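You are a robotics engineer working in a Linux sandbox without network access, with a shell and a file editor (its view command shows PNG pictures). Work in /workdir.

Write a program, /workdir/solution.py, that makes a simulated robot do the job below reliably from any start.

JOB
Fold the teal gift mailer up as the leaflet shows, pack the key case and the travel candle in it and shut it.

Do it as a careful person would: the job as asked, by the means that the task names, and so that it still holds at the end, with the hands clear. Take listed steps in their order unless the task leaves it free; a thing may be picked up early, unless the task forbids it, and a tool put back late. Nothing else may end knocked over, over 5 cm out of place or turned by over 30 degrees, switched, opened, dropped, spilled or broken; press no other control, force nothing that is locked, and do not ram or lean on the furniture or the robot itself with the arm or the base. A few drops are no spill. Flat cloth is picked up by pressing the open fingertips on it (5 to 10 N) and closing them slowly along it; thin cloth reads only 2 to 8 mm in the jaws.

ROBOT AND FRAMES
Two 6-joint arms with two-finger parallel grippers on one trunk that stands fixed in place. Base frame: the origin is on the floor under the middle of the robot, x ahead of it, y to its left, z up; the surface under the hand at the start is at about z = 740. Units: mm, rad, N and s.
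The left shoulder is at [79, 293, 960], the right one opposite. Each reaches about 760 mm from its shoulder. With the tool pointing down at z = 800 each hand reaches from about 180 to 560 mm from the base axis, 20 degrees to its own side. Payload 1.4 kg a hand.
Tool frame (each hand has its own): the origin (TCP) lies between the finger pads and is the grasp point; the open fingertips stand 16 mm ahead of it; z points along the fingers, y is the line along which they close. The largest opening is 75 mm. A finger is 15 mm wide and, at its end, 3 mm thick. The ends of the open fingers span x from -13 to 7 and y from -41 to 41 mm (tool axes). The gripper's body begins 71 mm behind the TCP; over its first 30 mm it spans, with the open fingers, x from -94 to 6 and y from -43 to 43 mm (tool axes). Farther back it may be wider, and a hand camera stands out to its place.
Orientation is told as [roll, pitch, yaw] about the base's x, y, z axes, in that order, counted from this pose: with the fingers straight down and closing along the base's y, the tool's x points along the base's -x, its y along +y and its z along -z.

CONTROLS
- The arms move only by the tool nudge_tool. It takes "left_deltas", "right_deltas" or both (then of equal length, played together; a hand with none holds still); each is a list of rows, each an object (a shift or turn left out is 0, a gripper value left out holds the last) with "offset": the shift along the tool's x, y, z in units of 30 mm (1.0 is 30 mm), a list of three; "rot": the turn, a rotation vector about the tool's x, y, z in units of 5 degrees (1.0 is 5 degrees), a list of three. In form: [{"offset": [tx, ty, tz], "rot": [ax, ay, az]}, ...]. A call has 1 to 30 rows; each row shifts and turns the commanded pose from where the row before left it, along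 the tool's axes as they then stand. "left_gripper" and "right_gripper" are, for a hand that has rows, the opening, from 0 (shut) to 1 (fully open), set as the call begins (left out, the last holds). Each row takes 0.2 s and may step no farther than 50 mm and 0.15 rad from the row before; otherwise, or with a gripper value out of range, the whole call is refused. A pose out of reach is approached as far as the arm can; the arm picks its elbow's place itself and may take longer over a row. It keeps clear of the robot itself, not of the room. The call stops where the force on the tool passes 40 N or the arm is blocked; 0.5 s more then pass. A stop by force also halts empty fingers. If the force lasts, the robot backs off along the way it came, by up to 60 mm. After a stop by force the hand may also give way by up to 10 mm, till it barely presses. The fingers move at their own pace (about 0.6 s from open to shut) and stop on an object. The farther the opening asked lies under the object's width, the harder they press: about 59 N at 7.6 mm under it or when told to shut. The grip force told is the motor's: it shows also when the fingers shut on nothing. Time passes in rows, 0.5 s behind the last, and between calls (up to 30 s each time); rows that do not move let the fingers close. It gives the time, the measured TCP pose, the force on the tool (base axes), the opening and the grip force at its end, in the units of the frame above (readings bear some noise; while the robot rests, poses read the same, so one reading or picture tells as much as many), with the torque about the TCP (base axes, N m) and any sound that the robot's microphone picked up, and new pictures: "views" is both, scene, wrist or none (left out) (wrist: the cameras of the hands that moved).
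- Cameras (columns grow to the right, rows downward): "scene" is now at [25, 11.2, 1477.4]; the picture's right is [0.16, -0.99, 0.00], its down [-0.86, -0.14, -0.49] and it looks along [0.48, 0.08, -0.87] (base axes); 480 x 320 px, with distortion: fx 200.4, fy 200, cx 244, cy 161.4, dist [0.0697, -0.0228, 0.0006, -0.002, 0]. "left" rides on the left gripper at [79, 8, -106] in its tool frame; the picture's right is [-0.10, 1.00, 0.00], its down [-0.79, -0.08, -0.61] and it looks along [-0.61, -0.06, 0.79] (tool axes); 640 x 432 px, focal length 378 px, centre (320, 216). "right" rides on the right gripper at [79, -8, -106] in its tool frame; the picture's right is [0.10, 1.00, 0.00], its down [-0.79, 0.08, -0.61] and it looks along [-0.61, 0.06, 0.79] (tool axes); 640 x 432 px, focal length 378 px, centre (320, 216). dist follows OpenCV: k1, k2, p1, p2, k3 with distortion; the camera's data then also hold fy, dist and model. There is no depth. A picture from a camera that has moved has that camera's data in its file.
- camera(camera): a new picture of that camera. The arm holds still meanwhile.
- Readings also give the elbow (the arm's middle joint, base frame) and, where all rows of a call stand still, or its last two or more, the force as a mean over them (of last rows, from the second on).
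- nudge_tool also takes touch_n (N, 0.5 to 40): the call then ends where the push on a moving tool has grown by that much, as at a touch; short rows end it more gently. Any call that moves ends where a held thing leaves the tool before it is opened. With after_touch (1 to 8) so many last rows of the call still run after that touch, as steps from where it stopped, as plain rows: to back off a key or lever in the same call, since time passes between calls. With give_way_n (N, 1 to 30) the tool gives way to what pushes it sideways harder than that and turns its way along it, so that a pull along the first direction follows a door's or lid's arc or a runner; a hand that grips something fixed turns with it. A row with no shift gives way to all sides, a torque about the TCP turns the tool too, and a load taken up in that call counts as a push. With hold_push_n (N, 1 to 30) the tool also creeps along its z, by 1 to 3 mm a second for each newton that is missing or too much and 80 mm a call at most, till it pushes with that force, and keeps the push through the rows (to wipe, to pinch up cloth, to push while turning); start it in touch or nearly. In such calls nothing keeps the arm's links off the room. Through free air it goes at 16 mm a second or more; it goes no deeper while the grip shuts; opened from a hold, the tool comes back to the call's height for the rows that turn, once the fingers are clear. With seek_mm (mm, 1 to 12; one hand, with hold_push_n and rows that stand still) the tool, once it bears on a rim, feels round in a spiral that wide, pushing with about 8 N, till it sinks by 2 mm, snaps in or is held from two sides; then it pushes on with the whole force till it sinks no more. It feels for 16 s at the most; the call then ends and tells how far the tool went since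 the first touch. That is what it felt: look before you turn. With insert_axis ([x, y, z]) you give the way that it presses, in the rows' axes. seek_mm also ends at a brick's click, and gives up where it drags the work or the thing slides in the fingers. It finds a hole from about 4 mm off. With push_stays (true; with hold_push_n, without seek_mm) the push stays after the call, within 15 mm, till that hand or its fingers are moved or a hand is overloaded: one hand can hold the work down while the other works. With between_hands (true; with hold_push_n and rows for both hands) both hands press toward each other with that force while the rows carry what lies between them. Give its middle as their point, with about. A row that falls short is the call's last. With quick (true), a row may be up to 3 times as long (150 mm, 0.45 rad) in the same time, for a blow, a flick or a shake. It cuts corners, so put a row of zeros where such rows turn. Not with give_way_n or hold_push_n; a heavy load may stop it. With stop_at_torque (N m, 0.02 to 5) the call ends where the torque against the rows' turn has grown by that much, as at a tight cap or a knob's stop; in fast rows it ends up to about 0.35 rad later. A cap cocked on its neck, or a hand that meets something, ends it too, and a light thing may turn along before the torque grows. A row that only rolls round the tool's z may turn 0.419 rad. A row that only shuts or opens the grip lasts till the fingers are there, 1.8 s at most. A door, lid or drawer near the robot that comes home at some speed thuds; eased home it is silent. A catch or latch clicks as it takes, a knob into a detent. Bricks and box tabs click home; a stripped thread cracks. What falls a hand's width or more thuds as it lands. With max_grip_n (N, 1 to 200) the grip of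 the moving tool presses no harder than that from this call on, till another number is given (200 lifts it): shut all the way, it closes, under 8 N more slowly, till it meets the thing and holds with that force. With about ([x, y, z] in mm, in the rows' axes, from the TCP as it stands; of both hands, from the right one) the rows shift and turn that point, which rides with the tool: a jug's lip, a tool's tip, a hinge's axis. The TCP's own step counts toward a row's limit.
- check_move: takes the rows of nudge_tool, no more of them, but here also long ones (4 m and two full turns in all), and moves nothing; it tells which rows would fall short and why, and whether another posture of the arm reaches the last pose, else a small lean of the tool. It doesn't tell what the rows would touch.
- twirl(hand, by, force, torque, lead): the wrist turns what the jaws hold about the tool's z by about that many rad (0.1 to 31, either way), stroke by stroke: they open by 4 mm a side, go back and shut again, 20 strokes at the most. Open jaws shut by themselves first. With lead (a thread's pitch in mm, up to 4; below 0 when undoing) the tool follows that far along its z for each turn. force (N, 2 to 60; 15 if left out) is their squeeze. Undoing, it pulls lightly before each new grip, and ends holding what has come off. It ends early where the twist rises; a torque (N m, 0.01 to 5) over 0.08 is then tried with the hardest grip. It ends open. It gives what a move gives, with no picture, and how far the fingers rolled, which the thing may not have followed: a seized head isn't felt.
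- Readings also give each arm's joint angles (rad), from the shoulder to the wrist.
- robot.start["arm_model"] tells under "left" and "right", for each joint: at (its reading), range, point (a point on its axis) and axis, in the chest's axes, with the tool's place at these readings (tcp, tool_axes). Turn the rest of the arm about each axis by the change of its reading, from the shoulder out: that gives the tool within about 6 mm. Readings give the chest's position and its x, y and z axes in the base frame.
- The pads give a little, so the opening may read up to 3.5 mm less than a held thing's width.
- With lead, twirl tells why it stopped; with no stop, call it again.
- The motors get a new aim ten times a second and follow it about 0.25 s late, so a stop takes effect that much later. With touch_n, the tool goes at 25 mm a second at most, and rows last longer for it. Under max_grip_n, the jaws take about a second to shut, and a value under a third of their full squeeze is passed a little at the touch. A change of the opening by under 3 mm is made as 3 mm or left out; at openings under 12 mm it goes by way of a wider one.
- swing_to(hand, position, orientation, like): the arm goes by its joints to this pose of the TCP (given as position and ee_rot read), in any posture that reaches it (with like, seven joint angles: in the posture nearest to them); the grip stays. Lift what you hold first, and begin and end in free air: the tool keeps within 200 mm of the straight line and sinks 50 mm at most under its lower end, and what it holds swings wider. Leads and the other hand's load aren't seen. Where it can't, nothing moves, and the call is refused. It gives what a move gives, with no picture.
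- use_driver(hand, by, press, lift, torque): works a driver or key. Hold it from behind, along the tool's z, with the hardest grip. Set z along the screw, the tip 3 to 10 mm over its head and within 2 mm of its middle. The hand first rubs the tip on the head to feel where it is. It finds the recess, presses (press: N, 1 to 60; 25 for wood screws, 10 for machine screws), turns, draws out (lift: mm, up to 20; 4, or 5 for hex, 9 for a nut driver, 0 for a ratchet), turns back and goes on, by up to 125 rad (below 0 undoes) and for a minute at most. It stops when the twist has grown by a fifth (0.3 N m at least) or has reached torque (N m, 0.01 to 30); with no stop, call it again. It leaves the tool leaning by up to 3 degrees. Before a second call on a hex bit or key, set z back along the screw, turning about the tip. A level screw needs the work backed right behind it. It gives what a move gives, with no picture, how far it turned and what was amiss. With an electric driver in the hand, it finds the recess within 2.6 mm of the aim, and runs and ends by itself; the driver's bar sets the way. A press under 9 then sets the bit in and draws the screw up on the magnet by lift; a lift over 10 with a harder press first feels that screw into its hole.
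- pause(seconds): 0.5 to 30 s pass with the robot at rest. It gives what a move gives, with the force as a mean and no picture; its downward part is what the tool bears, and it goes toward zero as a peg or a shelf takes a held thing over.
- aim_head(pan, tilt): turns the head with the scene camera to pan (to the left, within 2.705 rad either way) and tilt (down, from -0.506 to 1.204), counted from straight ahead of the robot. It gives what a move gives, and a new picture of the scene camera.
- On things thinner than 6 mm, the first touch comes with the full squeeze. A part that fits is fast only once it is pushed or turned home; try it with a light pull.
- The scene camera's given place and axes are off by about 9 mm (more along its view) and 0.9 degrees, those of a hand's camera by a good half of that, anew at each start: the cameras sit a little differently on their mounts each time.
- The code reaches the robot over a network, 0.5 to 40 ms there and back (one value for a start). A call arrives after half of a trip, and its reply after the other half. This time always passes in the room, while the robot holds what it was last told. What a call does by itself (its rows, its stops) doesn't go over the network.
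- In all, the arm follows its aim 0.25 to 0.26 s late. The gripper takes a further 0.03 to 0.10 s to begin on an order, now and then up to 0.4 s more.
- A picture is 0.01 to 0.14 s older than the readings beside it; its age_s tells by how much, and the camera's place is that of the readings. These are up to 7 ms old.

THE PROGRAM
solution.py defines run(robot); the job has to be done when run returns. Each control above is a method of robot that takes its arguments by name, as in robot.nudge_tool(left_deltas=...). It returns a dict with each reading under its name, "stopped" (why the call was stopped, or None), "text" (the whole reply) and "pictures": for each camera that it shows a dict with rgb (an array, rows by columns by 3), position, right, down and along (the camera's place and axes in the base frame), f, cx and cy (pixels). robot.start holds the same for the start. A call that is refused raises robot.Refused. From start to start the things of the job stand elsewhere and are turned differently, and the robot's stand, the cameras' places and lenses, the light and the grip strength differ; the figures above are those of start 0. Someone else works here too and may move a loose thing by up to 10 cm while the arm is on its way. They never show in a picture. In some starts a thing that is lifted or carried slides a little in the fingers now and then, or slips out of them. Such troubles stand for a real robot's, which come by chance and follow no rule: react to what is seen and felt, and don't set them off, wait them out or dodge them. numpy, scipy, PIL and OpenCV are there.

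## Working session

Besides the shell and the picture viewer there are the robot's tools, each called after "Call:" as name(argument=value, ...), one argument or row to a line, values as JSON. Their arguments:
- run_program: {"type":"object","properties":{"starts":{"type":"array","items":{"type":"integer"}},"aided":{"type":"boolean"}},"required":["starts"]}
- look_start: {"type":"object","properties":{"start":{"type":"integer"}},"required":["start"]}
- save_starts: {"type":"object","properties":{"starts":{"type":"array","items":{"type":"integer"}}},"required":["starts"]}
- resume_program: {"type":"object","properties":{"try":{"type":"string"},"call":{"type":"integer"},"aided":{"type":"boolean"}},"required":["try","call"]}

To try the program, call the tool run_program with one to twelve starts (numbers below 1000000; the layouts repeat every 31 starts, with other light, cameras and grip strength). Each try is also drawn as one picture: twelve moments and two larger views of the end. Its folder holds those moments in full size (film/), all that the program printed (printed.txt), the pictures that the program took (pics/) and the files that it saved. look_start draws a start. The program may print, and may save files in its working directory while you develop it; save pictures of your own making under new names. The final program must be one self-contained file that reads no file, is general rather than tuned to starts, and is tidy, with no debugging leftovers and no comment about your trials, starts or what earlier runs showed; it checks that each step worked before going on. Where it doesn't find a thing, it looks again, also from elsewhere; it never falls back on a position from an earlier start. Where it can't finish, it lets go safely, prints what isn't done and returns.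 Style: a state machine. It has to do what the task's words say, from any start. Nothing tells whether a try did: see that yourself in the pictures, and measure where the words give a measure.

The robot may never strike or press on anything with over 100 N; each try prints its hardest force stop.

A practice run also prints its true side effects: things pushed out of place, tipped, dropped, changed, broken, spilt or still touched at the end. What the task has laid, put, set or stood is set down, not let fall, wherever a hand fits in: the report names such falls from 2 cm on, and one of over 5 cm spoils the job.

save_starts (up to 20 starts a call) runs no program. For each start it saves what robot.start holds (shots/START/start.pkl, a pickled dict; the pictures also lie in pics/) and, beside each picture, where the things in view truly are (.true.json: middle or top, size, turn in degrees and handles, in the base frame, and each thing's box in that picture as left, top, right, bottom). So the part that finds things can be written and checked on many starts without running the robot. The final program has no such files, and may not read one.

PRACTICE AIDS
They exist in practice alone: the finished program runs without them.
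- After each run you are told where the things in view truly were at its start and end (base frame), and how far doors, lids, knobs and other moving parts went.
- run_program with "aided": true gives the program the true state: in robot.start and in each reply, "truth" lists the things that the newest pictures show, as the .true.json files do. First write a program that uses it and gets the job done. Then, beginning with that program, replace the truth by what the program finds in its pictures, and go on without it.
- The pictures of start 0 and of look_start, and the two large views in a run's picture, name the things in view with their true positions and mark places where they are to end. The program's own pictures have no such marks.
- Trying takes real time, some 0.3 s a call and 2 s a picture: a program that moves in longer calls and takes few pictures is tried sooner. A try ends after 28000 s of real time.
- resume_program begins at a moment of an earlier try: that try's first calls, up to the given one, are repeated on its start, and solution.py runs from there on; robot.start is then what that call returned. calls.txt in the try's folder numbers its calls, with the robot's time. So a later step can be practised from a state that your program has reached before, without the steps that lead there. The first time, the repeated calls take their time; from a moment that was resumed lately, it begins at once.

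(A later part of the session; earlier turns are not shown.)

Call:
run_program(
  starts=[39,32,50,72,66,51,58,91,68,79,45,61],
  aided=true,
)

```text
start 39: the program ran to its end; ended at 746 s after 398 calls; force stops 0; side effects: none; picture: runs/087_start39/film.png
truly, at the start (base frame, mm): teal gift mailer middle [348.0, -123.0, 741.0], turned 126.0 degrees; key case middle [248.0, 161.0, 748.0], turned -124.0 degrees; teal gift mailer inside top [345.0, -126.0, 743.0], turned 126.0 degrees; travel candle middle [397.0, -487.0, 749.0], turned 107.0 degrees; teal gift mailer right outer wall middle [279.0, -28.0, 741.0], turned to -0.0 degrees (shut 90.0, open 0.0); teal gift mailer right wall top middle [260.0, -1.0, 741.0], turned to -0.0 degrees (shut 90.0, open 0.0); teal gift mailer left back ear middle [346.0, -257.0, 741.0], turned to 0.0 degrees (shut 90.0, open 0.0); teal gift mailer right inner wall middle [241.0, 25.0, 741.0], turned to -0.0 degrees (shut 90.0, open 0.0); teal gift mailer left lid wing middle [275.0, -297.0, 741.0], turned to 0.0 degrees (shut 90.0, open 0.0); teal gift mailer right front ear middle [349.0, 10.0, 741.0], turned to -0.0 degrees (shut 90.0, open 0.0); teal gift mailer right back ear middle [221.0, -83.0, 741.0], turned to 0.0 degrees (shut 90.0, open 0.0); teal gift mailer left outer wall middle [417.0, -219.0, 741.0], turned to -0.0 degrees (shut 90.0, open 0.0); teal gift mailer left wall top middle [436.0, -245.0, 741.0], turned to -0.0 degrees (shut 90.0, open 0.0); teal gift mailer left inner wall middle [455.0, -271.0, 741.0], turned to -0.0 degrees (shut 90.0, open 0.0); teal gift mailer back wall middle [282.0, -171.0, 741.0], turned to -0.0 degrees (shut 90.0, open 0.0); teal gift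 mailer lid middle [218.0, -217.0, 741.0], turned to -0.0 degrees (shut 90.0, open 0.0)
truly, at the end (base frame, mm): key case middle [409.0, 43.0, 751.0], turned -180.0 degrees
truly, parts that move: teal gift mailer right outer wall turns from 90 (shut) to 0 (open) degrees: -0 at the start, -0.1 to 90.4 on the way, 89.5 at the end; teal gift mailer right wall top turns from 90 (shut) to 0 (open) degrees: -0 at the start, -0 to 89.5 on the way, 84.6 at the end; teal gift mailer left back ear turns from 90 (shut) to 0 (open) degrees: 0 at the start, -1.2 to 140.8 on the way, 89.5 at the end; teal gift mailer right inner wall turns from 90 (shut) to 0 (open) degrees: -0 at the start, -0 to 108.6 on the way, 94.6 at the end; teal gift mailer left lid wing turns from 90 (shut) to 0 (open) degrees: 0 at the start, -0.2 to 171.2 on the way, 95.8 at the end; teal gift mailer right front ear turns from 90 (shut) to 0 (open) degrees: -0 at the start, -3.4 to 148.8 on the way, 89.4 at the end; teal gift mailer right back ear turns from 90 (shut) to 0 (open) degrees: 0 at the start, -4 to 140.8 on the way, 89.4 at the end; teal gift mailer left outer wall turns from 90 (shut) to 0 (open) degrees: -0 at the start, -0 to 90.4 on the way, 89.5 at the end
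moving the items out of the way: the travel candle is no longer there
The mailer is folded, packed and shut.

start 32: the program ran to its end; ended at 742 s after 403 calls; force stops 0; side effects: none; picture: runs/087_start32/film.png
truly, at the start (base frame, mm): teal gift mailer middle [414.0, -82.0, 741.0], turned 76.0 degrees; key case middle [224.0, 152.0, 748.0], turned -25.0 degrees; teal gift mailer inside top [410.0, -81.0, 743.0], turned 76.0 degrees; travel candle middle [228.0, -239.0, 749.0], turned -43.0 degrees; teal gift mailer left wall top middle [377.0, -229.0, 741.0], turned to -0.0 degrees (shut 90.0, open 0.0); teal gift mailer left back ear middle [310.0, -167.0, 741.0], turned to 0.0 degrees (shut 90.0, open 0.0); teal gift mailer left outer wall middle [385.0, -197.0, 741.0], turned to -0.0 degrees (shut 90.0, open 0.0); teal gift mailer left inner wall middle [369.0, -260.0, 741.0], turned to -0.0 degrees (shut 90.0, open 0.0); teal gift mailer left lid wing middle [234.0, -139.0, 741.0], turned to 0.0 degrees (shut 90.0, open 0.0); teal gift mailer right lid wing middle [282.0, 52.0, 741.0], turned to 0.0 degrees (shut 90.0, open 0.0); teal gift mailer left front ear middle [465.0, -206.0, 741.0], turned to -0.0 degrees (shut 90.0, open 0.0); teal gift mailer back wall middle [335.0, -63.0, 741.0], turned to -0.0 degrees (shut 90.0, open 0.0); teal gift mailer right back ear middle [363.0, 41.0, 741.0], turned to 0.0 degrees (shut 90.0, open 0.0); teal gift mailer lid middle [258.0, -43.0, 741.0], turned to -0.0 degrees (shut 90.0, open 0.0); teal gift mailer tuck flap middle [185.0, -25.0, 741.0], turned to -0.0 degrees (shut 90.0, open 0.0); teal gift mailer front wall middle [492.0, -102.0, 741.0], turned to 0.0 degrees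 (shut 90.0, open 0.0)
truly, at the end (base frame, mm): key case middle [398.0, 53.0, 751.0], turned -1.0 degrees; teal gift mailer left wall top middle [402.0, 110.0, 800.0], turned to 93.2 degrees (shut 90.0, open 0.0)
truly, parts that move: teal gift mailer left wall top turns from 90 (shut) to 0 (open) degrees: -0 at the start, -0 to 99.2 on the way, 93.2 at the end; teal gift mailer left back ear turns from 90 (shut) to 0 (open) degrees: 0 at the start, -4.3 to 144.6 on the way, 89.5 at the end; teal gift mailer left outer wall turns from 90 (shut) to 0 (open) degrees: -0 at the start, -0 to 90.4 on the way, 89.5 at the end; teal gift mailer left inner wall turns from 90 (shut) to 0 (open) degrees: -0 at the start, -0 to 107.5 on the way, 86.1 at the end; teal gift mailer left lid wing turns from 90 (shut) to 0 (open) degrees: 0 at the start, -0.3 to 170.6 on the way, 95.3 at the end; teal gift mailer right lid wing turns from 90 (shut) to 0 (open) degrees: 0 at the start, -0.7 to 170.2 on the way, 95.5 at the end; teal gift mailer left front ear turns from 90 (shut) to 0 (open) degrees: -0 at the start, -6.2 to 154.1 on the way, 89.6 at the end; teal gift mailer back wall turns from 90 (shut) to 0 (open) degrees: -0 at the start, -0 to 137.6 on the way, 91.3 at the end
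The mailer is folded, packed and shut.

start 50: the program ran to its end; ended at 740 s after 426 calls; force stops 0; side effects: none; picture: runs/087_start50/film.png
truly, at the start (base frame, mm): teal gift mailer middle [397.0, -67.0, 741.0], turned -107.0 degrees; key case middle [350.0, 156.0, 748.0], turned 95.0 degrees; teal gift mailer inside top [400.0, -68.0, 743.0], turned -107.0 degrees; travel candle middle [213.0, -180.0, 749.0], turned -44.0 degrees; teal gift mailer right wall top middle [354.0, -211.0, 741.0], turned to -0.0 degrees (shut 90.0, open 0.0); teal gift mailer right inner wall middle [345.0, -242.0, 741.0], turned to -0.0 degrees (shut 90.0, open 0.0); teal gift mailer right outer wall middle [363.0, -180.0, 741.0], turned to -0.0 degrees (shut 90.0, open 0.0); teal gift mailer right front ear middle [290.0, -147.0, 741.0], turned to -0.0 degrees (shut 90.0, open 0.0); teal gift mailer right back ear middle [442.0, -192.0, 741.0], turned to 0.0 degrees (shut 90.0, open 0.0); teal gift mailer front wall middle [319.0, -44.0, 741.0], turned to 0.0 degrees (shut 90.0, open 0.0); teal gift mailer back wall middle [474.0, -90.0, 741.0], turned to -0.0 degrees (shut 90.0, open 0.0); teal gift mailer right lid wing middle [523.0, -207.0, 741.0], turned to 0.0 degrees (shut 90.0, open 0.0); teal gift mailer lid middle [550.0, -112.0, 741.0], turned to -0.0 degrees (shut 90.0, open 0.0); teal gift mailer left front ear middle [351.0, 59.0, 741.0], turned to -0.0 degrees (shut 90.0, open 0.0); teal gift mailer left outer wall middle [430.0, 46.0, 741.0], turned to -0.0 degrees (shut 90.0, open 0.0); teal gift mailer left back ear middle [503.0, 14.0, 741.0], turned to 0.0 degrees (shut 90.0, open 0.0)
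truly, at the end (base frame, mm): key case middle [394.0, 54.0, 751.0], turned -179.0 degrees; teal gift mailer left wall top middle [395.0, 108.0, 800.0], turned to 92.7 degrees (shut 90.0, open 0.0)
truly, parts that move: teal gift mailer right wall top turns from 90 (shut) to 0 (open) degrees: -0 at the start, -0 to 94 on the way, 93.5 at the end; teal gift mailer right inner wall turns from 90 (shut) to 0 (open) degrees: -0 at the start, -0 to 109.1 on the way, 85.8 at the end; teal gift mailer right outer wall turns from 90 (shut) to 0 (open) degrees: -0 at the start, -0 to 90.5 on the way, 89.5 at the end; teal gift mailer right front ear turns from 90 (shut) to 0 (open) degrees: -0 at the start, -6 to 152.9 on the way, 89.4 at the end; teal gift mailer right back ear turns from 90 (shut) to 0 (open) degrees: 0 at the start, -4.7 to 141.4 on the way, 89.4 at the end; teal gift mailer front wall turns from 90 (shut) to 0 (open) degrees: 0 at the start, 0 to 137.7 on the way, 89.2 at the end; teal gift mailer back wall turns from 90 (shut) to 0 (open) degrees: -0 at the start, -0 to 137.9 on the way, 91.2 at the end; teal gift mailer right lid wing turns from 90 (shut) to 0 (open) degrees: 0 at the start, -0.9 to 172 on the way, 96.2 at the end
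The mailer is folded, packed and shut.

start 72: the program ran to its end; ended at 844 s after 440 calls; force stops 0; side effects: none; picture: runs/087_start72/film.png
truly, at the start (base frame, mm): teal gift mailer middle [403.0, -59.0, 741.0], turned 1.0 degrees; key case middle [526.0, 300.0, 748.0], turned 78.0 degrees; teal gift mailer inside top [403.0, -55.0, 743.0], turned 1.0 degrees; travel candle middle [443.0, -235.0, 749.0], turned 97.0 degrees; teal gift mailer left lid wing middle [301.0, 100.0, 741.0], turned to 0.0 degrees (shut 90.0, open 0.0); teal gift mailer lid middle [400.0, 102.0, 741.0], turned to -0.0 degrees (shut 90.0, open 0.0); teal gift mailer left back ear middle [294.0, 19.0, 741.0], turned to 0.0 degrees (shut 90.0, open 0.0); teal gift mailer tuck flap middle [398.0, 177.0, 741.0], turned to -0.0 degrees (shut 90.0, open 0.0); teal gift mailer back wall middle [401.0, 22.0, 741.0], turned to -0.0 degrees (shut 90.0, open 0.0); teal gift mailer left outer wall middle [285.0, -61.0, 741.0], turned to -0.0 degrees (shut 90.0, open 0.0); teal gift mailer right lid wing middle [498.0, 104.0, 741.0], turned to 0.0 degrees (shut 90.0, open 0.0); teal gift mailer left wall top middle [252.0, -62.0, 741.0], turned to -0.0 degrees (shut 90.0, open 0.0); teal gift mailer left inner wall middle [220.0, -62.0, 741.0], turned to -0.0 degrees (shut 90.0, open 0.0); teal gift mailer right back ear middle [509.0, 23.0, 741.0], turned to 0.0 degrees (shut 90.0, open 0.0); teal gift mailer left front ear middle [297.0, -140.0, 741.0], turned to -0.0 degrees (shut 90.0, open 0.0); teal gift mailer right outer wall middle [521.0, -57.0, 741.0], turned to -0.0 degrees (shut 90.0, open 0.0)
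truly, at the end (base frame, mm): key case middle [383.0, 54.0, 751.0], turned 6.0 degrees; teal gift mailer left wall top middle [371.0, 106.0, 800.0], turned to 93.4 degrees (shut 90.0, open 0.0)
truly, parts that move: teal gift mailer left lid wing turns from 90 (shut) to 0 (open) degrees: 0 at the start, -1.6 to 172 on the way, 96.5 at the end; teal gift mailer lid turns from 90 (shut) to 0 (open) degrees: -0 at the start, -9 to 91.5 on the way, 91.5 at the end; teal gift mailer left back ear turns from 90 (shut) to 0 (open) degrees: 0 at the start, -1.1 to 141.4 on the way, 89.5 at the end; teal gift mailer tuck flap turns from 90 (shut) to 0 (open) degrees: -0 at the start, -0 to 119.9 on the way, 88.1 at the end; teal gift mailer back wall turns from 90 (shut) to 0 (open) degrees: -0 at the start, -0 to 138.2 on the way, 91.2 at the end; teal gift mailer left outer wall turns from 90 (shut) to 0 (open) degrees: -0 at the start, -0 to 90.5 on the way, 89.5 at the end; teal gift mailer right lid wing turns from 90 (shut) to 0 (open) degrees: 0 at the start, -0.5 to 170 on the way, 94.9 at the end; teal gift mailer left wall top turns from 90 (shut) to 0 (open) degrees: -0 at the start, -0 to 99.4 on the way, 93.4 at the end
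folding the tuck flap: the left hand does not reach [501. -19. 893.]
shutting the lid: the left hand does not reach [359.  36. 821.]
shutting the lid: the left hand does not reach [342.  42. 826.]
The mailer is folded, packed and shut.

start 66: the program ran to its end; ended at 864 s after 482 calls; force stops 0; side effects: gift lid is still touched; gift flap is still touched; picture: runs/087_start66/film.png
truly, at the start (base frame, mm): teal gift mailer middle [466.0, -114.0, 741.0], turned -114.0 degrees; key case middle [356.0, 83.0, 748.0], turned 35.0 degrees; teal gift mailer inside top [470.0, -116.0, 743.0], turned -114.0 degrees; travel candle middle [307.0, -342.0, 749.0], turned -115.0 degrees; teal gift mailer left front ear middle [437.0, 16.0, 741.0], turned to -0.0 degrees (shut 90.0, open 0.0); teal gift mailer front wall middle [392.0, -81.0, 741.0], turned to 0.0 degrees (shut 90.0, open 0.0); teal gift mailer right front ear middle [350.0, -180.0, 741.0], turned to -0.0 degrees (shut 90.0, open 0.0); teal gift mailer right inner wall middle [392.0, -281.0, 741.0], turned to -0.0 degrees (shut 90.0, open 0.0); teal gift mailer right wall top middle [405.0, -252.0, 741.0], turned to -0.0 degrees (shut 90.0, open 0.0); teal gift mailer right outer wall middle [418.0, -222.0, 741.0], turned to -0.0 degrees (shut 90.0, open 0.0); teal gift mailer right back ear middle [495.0, -245.0, 741.0], turned to 0.0 degrees (shut 90.0, open 0.0); teal gift mailer left outer wall middle [514.0, -6.0, 741.0], turned to -0.0 degrees (shut 90.0, open 0.0); teal gift mailer left wall top middle [527.0, 24.0, 741.0], turned to -0.0 degrees (shut 90.0, open 0.0); teal gift mailer left inner wall middle [540.0, 53.0, 741.0], turned to -0.0 degrees (shut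 90.0, open 0.0); teal gift mailer back wall middle [540.0, -147.0, 741.0], turned to -0.0 degrees (shut 90.0, open 0.0); teal gift mailer right lid wing middle [573.0, -269.0, 741.0], turned to 0.0 degrees (shut 90.0, open 0.0)
truly, at the end (base frame, mm): key case middle [239.0, 473.0, 863.0], turned 96.0 degrees; travel candle middle [279.0, 485.0, 838.0], turned -86.0 degrees; teal gift mailer tuck flap middle [298.0, 494.0, 983.0], turned to 100.7 degrees (shut 90.0, open 0.0); teal gift mailer lid middle [276.0, 521.0, 944.0], turned to 14.5 degrees (shut 90.0, open 0.0); teal gift mailer left lid wing middle [210.0, 500.0, 981.0], turned to 93.9 degrees (shut 90.0, open 0.0); teal gift mailer right lid wing middle [341.0, 499.0, 907.0], turned to 96.2 degrees (shut 90.0, open 0.0); teal gift mailer left wall top middle [183.0, 472.0, 953.0], turned to 93.0 degrees (shut 90.0, open 0.0); teal gift mailer back wall middle [238.0, 515.0, 876.0], turned to 89.9 degrees (shut 90.0, open 0.0); teal gift mailer front wall middle [248.0, 415.0, 896.0], turned to 89.4 degrees (shut 90.0, open 0.0); teal gift mailer left outer wall middle [166.0, 466.0, 930.0], turned to 89.5 degrees (shut 90.0, open 0.0); teal gift mailer right wall top middle [332.0, 471.0, 870.0], turned to 74.8 degrees (shut 90.0, open 0.0); teal gift mailer right inner wall middle [315.0, 465.0, 848.0], turned to 104.3 degrees (shut 90.0, open 0.0); teal gift mailer right outer wall middle [320.0, 464.0, 843.0], turned to 89.7 degrees (shut 90.0, open 0.0)
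truly, parts that move: teal gift mailer left front ear turns from 90 (shut) to 0 (open) degrees: -0 at the start, -1.9 to 152.8 on the way, 89.4 at the end; teal gift mailer front wall turns from 90 (shut) to 0 (open) degrees: 0 at the start, 0 to 135.3 on the way, 89.4 at the end; teal gift mailer right front ear turns from 90 (shut) to 0 (open) degrees: -0 at the start, -1.9 to 150.8 on the way, 89.4 at the end; teal gift mailer right inner wall turns from 90 (shut) to 0 (open) degrees: -0 at the start, -0 to 109.8 on the way, 104.3 at the end; teal gift mailer right wall top turns from 90 (shut) to 0 (open) degrees: -0 at the start, -0 to 81.2 on the way, 74.8 at the end; teal gift mailer right outer wall turns from 90 (shut) to 0 (open) degrees: -0 at the start, -0 to 90.4 on the way, 89.7 at the end; teal gift mailer right back ear turns from 90 (shut) to 0 (open) degrees: 0 at the start, -5.2 to 147.9 on the way, 89.4 at the end; teal gift mailer left outer wall turns from 90 (shut) to 0 (open) degrees: -0 at the start, -0 to 90.4 on the way, 89.5 at the end
folding the tuck flap: the left hand does not reach [502. -18. 893.]
folding the tuck flap: the left hand does not reach [504. -19. 893.]
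shutting the lid: the left hand does not reach [359.  37. 821.]
shutting the lid: the left hand does not reach [327.  49. 828.]
shutting the lid: the mailer is not to be made out
shutting the lid: the mailer is not to be made out
Not done: shutting the lid

start 51: the program ran to its end; ended at 714 s after 366 calls; force stops 0; side effects: none; picture: runs/087_start51/film.png
truly, at the start (base frame, mm): teal gift mailer middle [420.0, -180.0, 741.0], turned -25.0 degrees; key case middle [422.0, 357.0, 748.0], turned -34.0 degrees; teal gift mailer inside top [421.0, -176.0, 743.0], turned -25.0 degrees; travel candle middle [521.0, -372.0, 749.0], turned -1.0 degrees; teal gift mailer left lid wing middle [398.0, 8.0, 741.0], turned to 0.0 degrees (shut 90.0, open 0.0); teal gift mailer left back ear middle [356.0, -62.0, 741.0], turned to 0.0 degrees (shut 90.0, open 0.0); teal gift mailer left inner wall middle [254.0, -102.0, 741.0], turned to -0.0 degrees (shut 90.0, open 0.0); teal gift mailer left wall top middle [283.0, -116.0, 741.0], turned to -0.0 degrees (shut 90.0, open 0.0); teal gift mailer lid middle [488.0, -34.0, 741.0], turned to -0.0 degrees (shut 90.0, open 0.0); teal gift mailer tuck flap middle [520.0, 34.0, 741.0], turned to -0.0 degrees (shut 90.0, open 0.0); teal gift mailer left outer wall middle [313.0, -130.0, 741.0], turned to -0.0 degrees (shut 90.0, open 0.0); teal gift mailer back wall middle [454.0, -106.0, 741.0], turned to -0.0 degrees (shut 90.0, open 0.0); teal gift mailer left front ear middle [289.0, -206.0, 741.0], turned to -0.0 degrees (shut 90.0, open 0.0); teal gift mailer right lid wing middle [577.0, -76.0, 741.0], turned to 0.0 degrees (shut 90.0, open 0.0); teal gift mailer right back ear middle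 [551.0, -153.0, 741.0], turned to 0.0 degrees (shut 90.0, open 0.0); teal gift mailer front wall middle [386.0, -253.0, 741.0], turned to 0.0 degrees (shut 90.0, open 0.0)
truly, at the end (base frame, mm): teal gift mailer middle [388.0, 19.0, 741.0], turned -89.0 degrees; key case middle [391.0, 46.0, 751.0], turned 0.0 degrees; teal gift mailer left wall top middle [387.0, 104.0, 800.0], turned to 93.2 degrees (shut 90.0, open 0.0)
truly, parts that move: teal gift mailer left lid wing turns from 90 (shut) to 0 (open) degrees: 0 at the start, -0.2 to 172 on the way, 96.5 at the end; teal gift mailer left back ear turns from 90 (shut) to 0 (open) degrees: 0 at the start, -1.1 to 147.1 on the way, 89.5 at the end; teal gift mailer left inner wall turns from 90 (shut) to 0 (open) degrees: -0 at the start, -0 to 107 on the way, 86.1 at the end; teal gift mailer left wall top turns from 90 (shut) to 0 (open) degrees: -0 at the start, -0 to 99.5 on the way, 93.2 at the end; teal gift mailer lid turns from 90 (shut) to 0 (open) degrees: -0 at the start, -6.7 to 91.4 on the way, 91.4 at the end; teal gift mailer tuck flap turns from 90 (shut) to 0 (open) degrees: -0 at the start, -0 to 127.3 on the way, 88.2 at the end; teal gift mailer left outer wall turns from 90 (shut) to 0 (open) degrees: -0 at the start, -0 to 90.4 on the way, 89.5 at the end; teal gift mailer back wall turns from 90 (shut) to 0 (open) degrees: -0 at the start, -0 to 138.4 on the way, 91.3 at the end
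The mailer is folded, packed and shut.

start 58: the program ran to its end; ended at 902 s after 490 calls; force stops 1, the hardest at 40 N; side effects: none; picture: runs/087_start58/film.png
truly, at the start (base frame, mm): teal gift mailer middle [418.0, 71.0, 741.0], turned 44.0 degrees; key case middle [492.0, 348.0, 748.0], turned -175.0 degrees; teal gift mailer inside top [416.0, 74.0, 743.0], turned 44.0 degrees; travel candle middle [543.0, -194.0, 749.0], turned 22.0 degrees; teal gift mailer lid middle [306.0, 186.0, 741.0], turned to -0.0 degrees (shut 90.0, open 0.0); teal gift mailer right lid wing middle [377.0, 255.0, 741.0], turned to 0.0 degrees (shut 90.0, open 0.0); teal gift mailer tuck flap middle [253.0, 240.0, 741.0], turned to -0.0 degrees (shut 90.0, open 0.0); teal gift mailer back wall middle [362.0, 129.0, 741.0], turned to -0.0 degrees (shut 90.0, open 0.0); teal gift mailer right back ear middle [440.0, 203.0, 741.0], turned to 0.0 degrees (shut 90.0, open 0.0); teal gift mailer left lid wing middle [236.0, 117.0, 741.0], turned to 0.0 degrees (shut 90.0, open 0.0); teal gift mailer left back ear middle [286.0, 53.0, 741.0], turned to 0.0 degrees (shut 90.0, open 0.0); teal gift mailer right outer wall middle [503.0, 154.0, 741.0], turned to -0.0 degrees (shut 90.0, open 0.0); teal gift mailer right wall top middle [526.0, 177.0, 741.0], turned to -0.0 degrees (shut 90.0, open 0.0); teal gift mailer right inner wall middle [549.0, 199.0, 741.0], turned to -0.0 degrees (shut 90.0, open 0.0); teal gift mailer left outer wall middle [334.0, -11.0, 741.0], turned to -0.0 degrees (shut 90.0, open 0.0); teal gift mailer front wall middle [475.0, 14.0, 741.0], turned to 0.0 degrees (shut 90.0, open 0.0)
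truly, at the end (base frame, mm): teal gift mailer middle [393.0, 86.0, 741.0], turned -98.0 degrees; key case middle [385.0, 111.0, 751.0], turned 173.0 degrees; teal gift mailer inside top [397.0, 85.0, 743.0], turned -98.0 degrees; travel candle middle [364.0, 47.0, 752.0], turned 12.0 degrees; teal gift mailer left wall top middle [405.0, 170.0, 800.0], turned to 92.2 degrees (shut 90.0, open 0.0); teal gift mailer left inner wall middle [404.0, 167.0, 772.0], turned to 87.1 degrees (shut 90.0, open 0.0); teal gift mailer tuck flap middle [366.0, 90.0, 885.0], turned to 59.7 degrees (shut 90.0, open 0.0)
truly, parts that move: teal gift mailer lid turns from 90 (shut) to 0 (open) degrees: -0 at the start, -9.4 to 68.4 on the way, 31.1 at the end; teal gift mailer right lid wing turns from 90 (shut) to 0 (open) degrees: 0 at the start, -0.1 to 167.8 on the way, 92.8 at the end; teal gift mailer tuck flap turns from 90 (shut) to 0 (open) degrees: -0 at the start, -0 to 120.1 on the way, 59.7 at the end; teal gift mailer back wall turns from 90 (shut) to 0 (open) degrees: -0 at the start, -0 to 137.8 on the way, 90.4 at the end; teal gift mailer right back ear turns from 90 (shut) to 0 (open) degrees: 0 at the start, -4.6 to 141 on the way, 89.4 at the end; teal gift mailer left lid wing turns from 90 (shut) to 0 (open) degrees: 0 at the start, -0.9 to 168.9 on the way, 94.1 at the end; teal gift mailer left back ear turns from 90 (shut) to 0 (open) degrees: 0 at the start, -1.1 to 142.8 on the way, 89.5 at the end; teal gift mailer right outer wall turns from 90 (shut) to 0 (open) degrees: -0 at the start, -0.1 to 90.4 on the way, 89.5 at the end
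laying the blank straight: stopped in row 21 (left hand): the force on the tool passed its limit at 40 N (the readings are from after the stop); the commanded pose is now the measured one
packing the candle and the key case: the travel candle is no longer there
folding the tuck flap: the left hand does not reach [502. -20. 893.]
folding the tuck flap: the left hand does not reach [505. -24. 893.]
shutting the lid: the left hand does not reach [364.  34. 821.]
shutting the lid: the left hand does not reach [345.  44. 826.]
shutting the lid: the left hand does not reach [339.  87. 827.]
shutting the lid: the left hand does not reach [344.  99. 826.]
Not done: shutting the lid

start 91: the program ran to its end; ended at 760 s after 404 calls; force stops 0; side effects: none; picture: runs/087_start91/film.png
truly, at the start (base frame, mm): teal gift mailer middle [440.0, 5.0, 741.0], turned 9.0 degrees; key case middle [272.0, 291.0, 748.0], turned 137.0 degrees; teal gift mailer inside top [440.0, 9.0, 743.0], turned 9.0 degrees; travel candle middle [431.0, -344.0, 749.0], turned -137.0 degrees; teal gift mailer left lid wing middle [318.0, 149.0, 741.0], turned to 0.0 degrees (shut 90.0, open 0.0); teal gift mailer left back ear middle [322.0, 67.0, 741.0], turned to 0.0 degrees (shut 90.0, open 0.0); teal gift mailer left front ear middle [346.0, -90.0, 741.0], turned to -0.0 degrees (shut 90.0, open 0.0); teal gift mailer left wall top middle [291.0, -18.0, 741.0], turned to -0.0 degrees (shut 90.0, open 0.0); teal gift mailer left inner wall middle [259.0, -23.0, 741.0], turned to -0.0 degrees (shut 90.0, open 0.0); teal gift mailer lid middle [416.0, 164.0, 741.0], turned to -0.0 degrees (shut 90.0, open 0.0); teal gift mailer left outer wall middle [324.0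, -13.0, 741.0], turned to -0.0 degrees (shut 90.0, open 0.0); teal gift mailer back wall middle [428.0, 85.0, 741.0], turned to -0.0 degrees (shut 90.0, open 0.0); teal gift mailer tuck flap middle [404.0, 238.0, 741.0], turned to -0.0 degrees (shut 90.0, open 0.0); teal gift mailer front wall middle [452.0, -75.0, 741.0], turned to 0.0 degrees (shut 90.0, open 0.0); teal gift mailer right lid wing middle [513.0, 179.0, 741.0], turned to 0.0 degrees (shut 90.0, open 0.0); teal gift mailer right back ear middle [534.0, 100.0, 741.0], turned to 0.0 degrees (shut 90.0, open 0.0)
truly, at the end (base frame, mm): key case middle [406.0, 51.0, 751.0], turned -180.0 degrees; teal gift mailer left wall top middle [406.0, 107.0, 800.0], turned to 93.4 degrees (shut 90.0, open 0.0)
truly, parts that move: teal gift mailer left lid wing turns from 90 (shut) to 0 (open) degrees: 0 at the start, -0.9 to 171.7 on the way, 96.1 at the end; teal gift mailer left back ear turns from 90 (shut) to 0 (open) degrees: 0 at the start, -1.1 to 143.8 on the way, 89.5 at the end; teal gift mailer left front ear turns from 90 (shut) to 0 (open) degrees: -0 at the start, -6.8 to 153.4 on the way, 89.4 at the end; teal gift mailer left wall top turns from 90 (shut) to 0 (open) degrees: -0 at the start, -0.1 to 99.3 on the way, 93.4 at the end; teal gift mailer left inner wall turns from 90 (shut) to 0 (open) degrees: -0 at the start, -0 to 109.4 on the way, 85.9 at the end; teal gift mailer lid turns from 90 (shut) to 0 (open) degrees: -0 at the start, -6.8 to 91.4 on the way, 91.4 at the end; teal gift mailer left outer wall turns from 90 (shut) to 0 (open) degrees: -0 at the start, -0 to 90.4 on the way, 89.5 at the end; teal gift mailer back wall turns from 90 (shut) to 0 (open) degrees: -0 at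 the start, -0 to 137.9 on the way, 91.3 at the end
moving the items out of the way: the travel candle is no longer there
The mailer is folded, packed and shut.

start 68: the program ran to its end; ended at 736 s after 391 calls; force stops 0; side effects: none; picture: runs/087_start68/film.png
truly, at the start (base frame, mm): teal gift mailer middle [460.0, 110.0, 741.0], turned -117.0 degrees; key case middle [345.0, 346.0, 748.0], turned 177.0 degrees; teal gift mailer inside top [464.0, 108.0, 743.0], turned -117.0 degrees; travel candle middle [593.0, -232.0, 749.0], turned -9.0 degrees; teal gift mailer front wall middle [389.0, 147.0, 741.0], turned to 0.0 degrees (shut 90.0, open 0.0); teal gift mailer left front ear middle [439.0, 242.0, 741.0], turned to -0.0 degrees (shut 90.0, open 0.0); teal gift mailer right front ear middle [340.0, 51.0, 741.0], turned to -0.0 degrees (shut 90.0, open 0.0); teal gift mailer left outer wall middle [514.0, 215.0, 741.0], turned to -0.0 degrees (shut 90.0, open 0.0); teal gift mailer left wall top middle [529.0, 244.0, 741.0], turned to -0.0 degrees (shut 90.0, open 0.0); teal gift mailer right outer wall middle [406.0, 5.0, 741.0], turned to -0.0 degrees (shut 90.0, open 0.0); teal gift mailer left inner wall middle [544.0, 272.0, 741.0], turned to -0.0 degrees (shut 90.0, open 0.0); teal gift mailer back wall middle [532.0, 73.0, 741.0], turned to -0.0 degrees (shut 90.0, open 0.0); teal gift mailer right wall top middle [391.0, -24.0, 741.0], turned to -0.0 degrees (shut 90.0, open 0.0); teal gift mailer left back ear middle [580.0, 169.0, 741.0], turned to 0.0 degrees (shut 90.0, open 0.0); teal gift mailer right inner wall middle [376.0, -53.0, 741.0], turned to -0.0 degrees (shut 90.0, open 0.0); teal gift mailer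 right back ear middle [482.0, -22.0, 741.0], turned to 0.0 degrees (shut 90.0, open 0.0)
truly, at the end (base frame, mm): key case middle [399.0, 41.0, 751.0], turned 179.0 degrees
truly, parts that move: teal gift mailer front wall turns from 90 (shut) to 0 (open) degrees: 0 at the start, 0 to 138.6 on the way, 89.2 at the end; teal gift mailer left front ear turns from 90 (shut) to 0 (open) degrees: -0 at the start, -7.9 to 155.1 on the way, 89.4 at the end; teal gift mailer right front ear turns from 90 (shut) to 0 (open) degrees: -0 at the start, -7.9 to 154.4 on the way, 89.4 at the end; teal gift mailer left outer wall turns from 90 (shut) to 0 (open) degrees: -0 at the start, -0 to 90.5 on the way, 89.5 at the end; teal gift mailer left wall top turns from 90 (shut) to 0 (open) degrees: -0 at the start, -0 to 99.3 on the way, 93.3 at the end; teal gift mailer right outer wall turns from 90 (shut) to 0 (open) degrees: -0 at the start, -0 to 90.4 on the way, 89.5 at the end; teal gift mailer left inner wall turns from 90 (shut) to 0 (open) degrees: -0 at the start, -0 to 109.5 on the way, 86 at the end; teal gift mailer back wall turns from 90 (shut) to 0 (open) degrees: -0 at the start, -0 to 137.9 on the way, 91.3 at the end
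finding the blank: the pictures of the blank do not agree
The mailer is folded, packed and shut.

start 79: the program ran to its end; ended at 744 s after 397 calls; force stops 0; side effects: none; picture: runs/087_start79/film.png
truly, at the start (base frame, mm): teal gift mailer middle [502.0, 33.0, 741.0], turned 62.0 degrees; key case middle [428.0, 391.0, 748.0], turned -85.0 degrees; teal gift mailer inside top [498.0, 35.0, 743.0], turned 62.0 degrees; travel candle middle [310.0, -185.0, 749.0], turned 157.0 degrees; teal gift mailer right lid wing middle [407.0, 196.0, 741.0], turned to 0.0 degrees (shut 90.0, open 0.0); teal gift mailer tuck flap middle [294.0, 145.0, 741.0], turned to -0.0 degrees (shut 90.0, open 0.0); teal gift mailer lid middle [361.0, 109.0, 741.0], turned to -0.0 degrees (shut 90.0, open 0.0); teal gift mailer left inner wall middle [415.0, -128.0, 741.0], turned to -0.0 degrees (shut 90.0, open 0.0); teal gift mailer left back ear middle [381.0, -24.0, 741.0], turned to 0.0 degrees (shut 90.0, open 0.0); teal gift mailer left wall top middle [430.0, -100.0, 741.0], turned to -0.0 degrees (shut 90.0, open 0.0); teal gift mailer right back ear middle [483.0, 165.0, 741.0], turned to 0.0 degrees (shut 90.0, open 0.0); teal gift mailer left lid wing middle [314.0, 23.0, 741.0], turned to 0.0 degrees (shut 90.0, open 0.0); teal gift mailer left outer wall middle [446.0, -71.0, 741.0], turned to -0.0 degrees (shut 90.0, open 0.0); teal gift mailer back wall middle [430.0, 71.0, 741.0], turned to -0.0 degrees (shut 90.0, open 0.0); teal gift mailer left front ear middle [521.0, -100.0, 741.0], turned to -0.0 degrees (shut 90.0, open 0.0); teal gift mailer right outer wall middle [558.0, 137.0, 741.0], turned to -0.0 degrees (shut 90.0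, open 0.0)
truly, at the end (base frame, mm): key case middle [400.0, 56.0, 751.0], turned 178.0 degrees; teal gift mailer left wall top middle [399.0, 113.0, 800.0], turned to 93.5 degrees (shut 90.0, open 0.0)
truly, parts that move: teal gift mailer right lid wing turns from 90 (shut) to 0 (open) degrees: 0 at the start, -0.4 to 171.3 on the way, 96.7 at the end; teal gift mailer tuck flap turns from 90 (shut) to 0 (open) degrees: -0 at the start, -0 to 126.5 on the way, 88.2 at the end; teal gift mailer lid turns from 90 (shut) to 0 (open) degrees: -0 at the start, -7.3 to 91.4 on the way, 91.4 at the end; teal gift mailer left inner wall turns from 90 (shut) to 0 (open) degrees: -0 at the start, -0 to 107.5 on the way, 85.8 at the end; teal gift mailer left back ear turns from 90 (shut) to 0 (open) degrees: 0 at the start, -1.1 to 138.7 on the way, 89.5 at the end; teal gift mailer left wall top turns from 90 (shut) to 0 (open) degrees: -0 at the start, -0 to 99.1 on the way, 93.5 at the end; teal gift mailer right back ear turns from 90 (shut) to 0 (open) degrees: 0 at the start, -5.1 to 144.8 on the way, 89.4 at the end; teal gift mailer left lid wing turns from 90 (shut) to 0 (open) degrees: 0 at the start, -1.3 to 167.3 on the way, 93.4 at the end
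moving the items out of the way: the travel candle is no longer there
The mailer is folded, packed and shut.

start 45: the program ran to its end; ended at 690 s after 366 calls; force stops 0; side effects: none; picture: runs/087_start45/film.png
truly, at the start (base frame, mm): teal gift mailer middle [461.0, 108.0, 741.0], turned -147.0 degrees; key case middle [483.0, 328.0, 748.0], turned 23.0 degrees; teal gift mailer inside top [463.0, 105.0, 743.0], turned -147.0 degrees; travel candle middle [394.0, -219.0, 749.0], turned -4.0 degrees; teal gift mailer right inner wall middle [308.0, 7.0, 741.0], turned to -0.0 degrees (shut 90.0, open 0.0); teal gift mailer right wall top middle [335.0, 25.0, 741.0], turned to -0.0 degrees (shut 90.0, open 0.0); teal gift mailer right back ear middle [415.0, -18.0, 741.0], turned to 0.0 degrees (shut 90.0, open 0.0); teal gift mailer right outer wall middle [362.0, 43.0, 741.0], turned to -0.0 degrees (shut 90.0, open 0.0); teal gift mailer right lid wing middle [467.0, -80.0, 741.0], turned to 0.0 degrees (shut 90.0, open 0.0); teal gift mailer right front ear middle [328.0, 115.0, 741.0], turned to -0.0 degrees (shut 90.0, open 0.0); teal gift mailer back wall middle [506.0, 40.0, 741.0], turned to -0.0 degrees (shut 90.0, open 0.0); teal gift mailer lid middle [549.0, -26.0, 741.0], turned to -0.0 degrees (shut 90.0, open 0.0); teal gift mailer tuck flap middle [591.0, -89.0, 741.0], turned to -0.0 degrees (shut 90.0, open 0.0); teal gift mailer front wall middle [417.0, 175.0, 741.0], turned to 0.0 degrees (shut 90.0, open 0.0); teal gift mailer left lid wing middle [632.0, 28.0, 741.0], turned to 0.0 degrees (shut 90.0, open 0.0); teal gift mailer left back ear middle [595.0, 101.0, 741.0], turned to 0.0 degrees (shut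 90.0, open 0.0)
truly, at the end (base frame, mm): key case middle [403.0, 43.0, 751.0], turned -1.0 degrees
truly, parts that move: teal gift mailer right inner wall turns from 90 (shut) to 0 (open) degrees: -0 at the start, -0 to 107.6 on the way, 87.2 at the end; teal gift mailer right wall top turns from 90 (shut) to 0 (open) degrees: -0 at the start, -0 to 92.8 on the way, 92.1 at the end; teal gift mailer right back ear turns from 90 (shut) to 0 (open) degrees: 0 at the start, -4.6 to 141.8 on the way, 89.4 at the end; teal gift mailer right outer wall turns from 90 (shut) to 0 (open) degrees: -0 at the start, -0 to 90.4 on the way, 89.5 at the end; teal gift mailer right lid wing turns from 90 (shut) to 0 (open) degrees: 0 at the start, -0.8 to 172 on the way, 96.5 at the end; teal gift mailer right front ear turns from 90 (shut) to 0 (open) degrees: -0 at the start, -6.1 to 149 on the way, 89.4 at the end; teal gift mailer back wall turns from 90 (shut) to 0 (open) degrees: -0 at the start, -0 to 137.8 on the way, 91.3 at the end; teal gift mailer lid turns from 90 (shut) to 0 (open) degrees: -0 at the start, -7.1 to 91.4 on the way, 91.4 at the end
The mailer is folded, packed and shut.

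start 61: the program ran to its end; ended at 740 s after 392 calls; force stops 0; side effects: none; picture: runs/087_start61/film.png
truly, at the start (base frame, mm): teal gift mailer middle [298.0, 89.0, 741.0], turned -82.0 degrees; key case middle [438.0, 314.0, 748.0], turned -31.0 degrees; teal gift mailer inside top [302.0, 89.0, 743.0], turned -82.0 degrees; travel candle middle [312.0, -157.0, 749.0], turned -17.0 degrees; teal gift mailer right outer wall middle [315.0, -28.0, 741.0], turned to -0.0 degrees (shut 90.0, open 0.0); teal gift mailer right front ear middle [234.0, -29.0, 741.0], turned to -0.0 degrees (shut 90.0, open 0.0); teal gift mailer left wall top middle [276.0, 238.0, 741.0], turned to -0.0 degrees (shut 90.0, open 0.0); teal gift mailer left back ear middle [361.0, 206.0, 741.0], turned to 0.0 degrees (shut 90.0, open 0.0); teal gift mailer left outer wall middle [281.0, 205.0, 741.0], turned to -0.0 degrees (shut 90.0, open 0.0); teal gift mailer right wall top middle [319.0, -61.0, 741.0], turned to -0.0 degrees (shut 90.0, open 0.0); teal gift mailer left inner wall middle [272.0, 270.0, 741.0], turned to -0.0 degrees (shut 90.0, open 0.0); teal gift mailer right inner wall middle [324.0, -92.0, 741.0], turned to -0.0 degrees (shut 90.0, open 0.0); teal gift mailer right back ear middle [392.0, -6.0, 741.0], turned to 0.0 degrees (shut 90.0, open 0.0); teal gift mailer front wall middle [218.0, 77.0, 741.0], turned to 0.0 degrees (shut 90.0, open 0.0); teal gift mailer left lid wing middle [443.0, 209.0, 741.0], turned to 0.0 degrees (shut 90.0, open 0.0); teal gift mailer left front ear middle [204.0, 184.0, 741.0], turned to -0.0 degrees (shut 90.0, open 0.0)
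truly, at the end (base frame, mm): teal gift mailer middle [407.0, 20.0, 741.0], turned -89.0 degrees; key case middle [405.0, 47.0, 751.0], turned 1.0 degrees; teal gift mailer left wall top middle [406.0, 105.0, 800.0], turned to 93.6 degrees (shut 90.0, open 0.0); mailer leaflet middle [694.0, 351.0, 873.0], turned -89.0 degrees
truly, parts that move: teal gift mailer right outer wall turns from 90 (shut) to 0 (open) degrees: -0 at the start, -0 to 90.4 on the way, 89.7 at the end; teal gift mailer right front ear turns from 90 (shut) to 0 (open) degrees: -0 at the start, -1.4 to 147 on the way, 89.4 at the end; teal gift mailer left wall top turns from 90 (shut) to 0 (open) degrees: -0 at the start, -0 to 98.9 on the way, 93.6 at the end; teal gift mailer left back ear turns from 90 (shut) to 0 (open) degrees: 0 at the start, -1.2 to 138.5 on the way, 89.5 at the end; teal gift mailer left outer wall turns from 90 (shut) to 0 (open) degrees: -0 at the start, -0 to 90.4 on the way, 89.5 at the end; teal gift mailer right wall top turns from 90 (shut) to 0 (open) degrees: -0 at the start, -0 to 80.6 on the way, 77.8 at the end; teal gift mailer left inner wall turns from 90 (shut) to 0 (open) degrees: -0 at the start, -0 to 108.1 on the way, 85.7 at the end; teal gift mailer right inner wall turns from 90 (shut) to 0 (open) degrees: -0 at the start, -0 to 109.4 on the way, 101.3 at the end
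packing the candle and the key case: the travel candle is no longer there
The mailer is folded, packed and shut.
```

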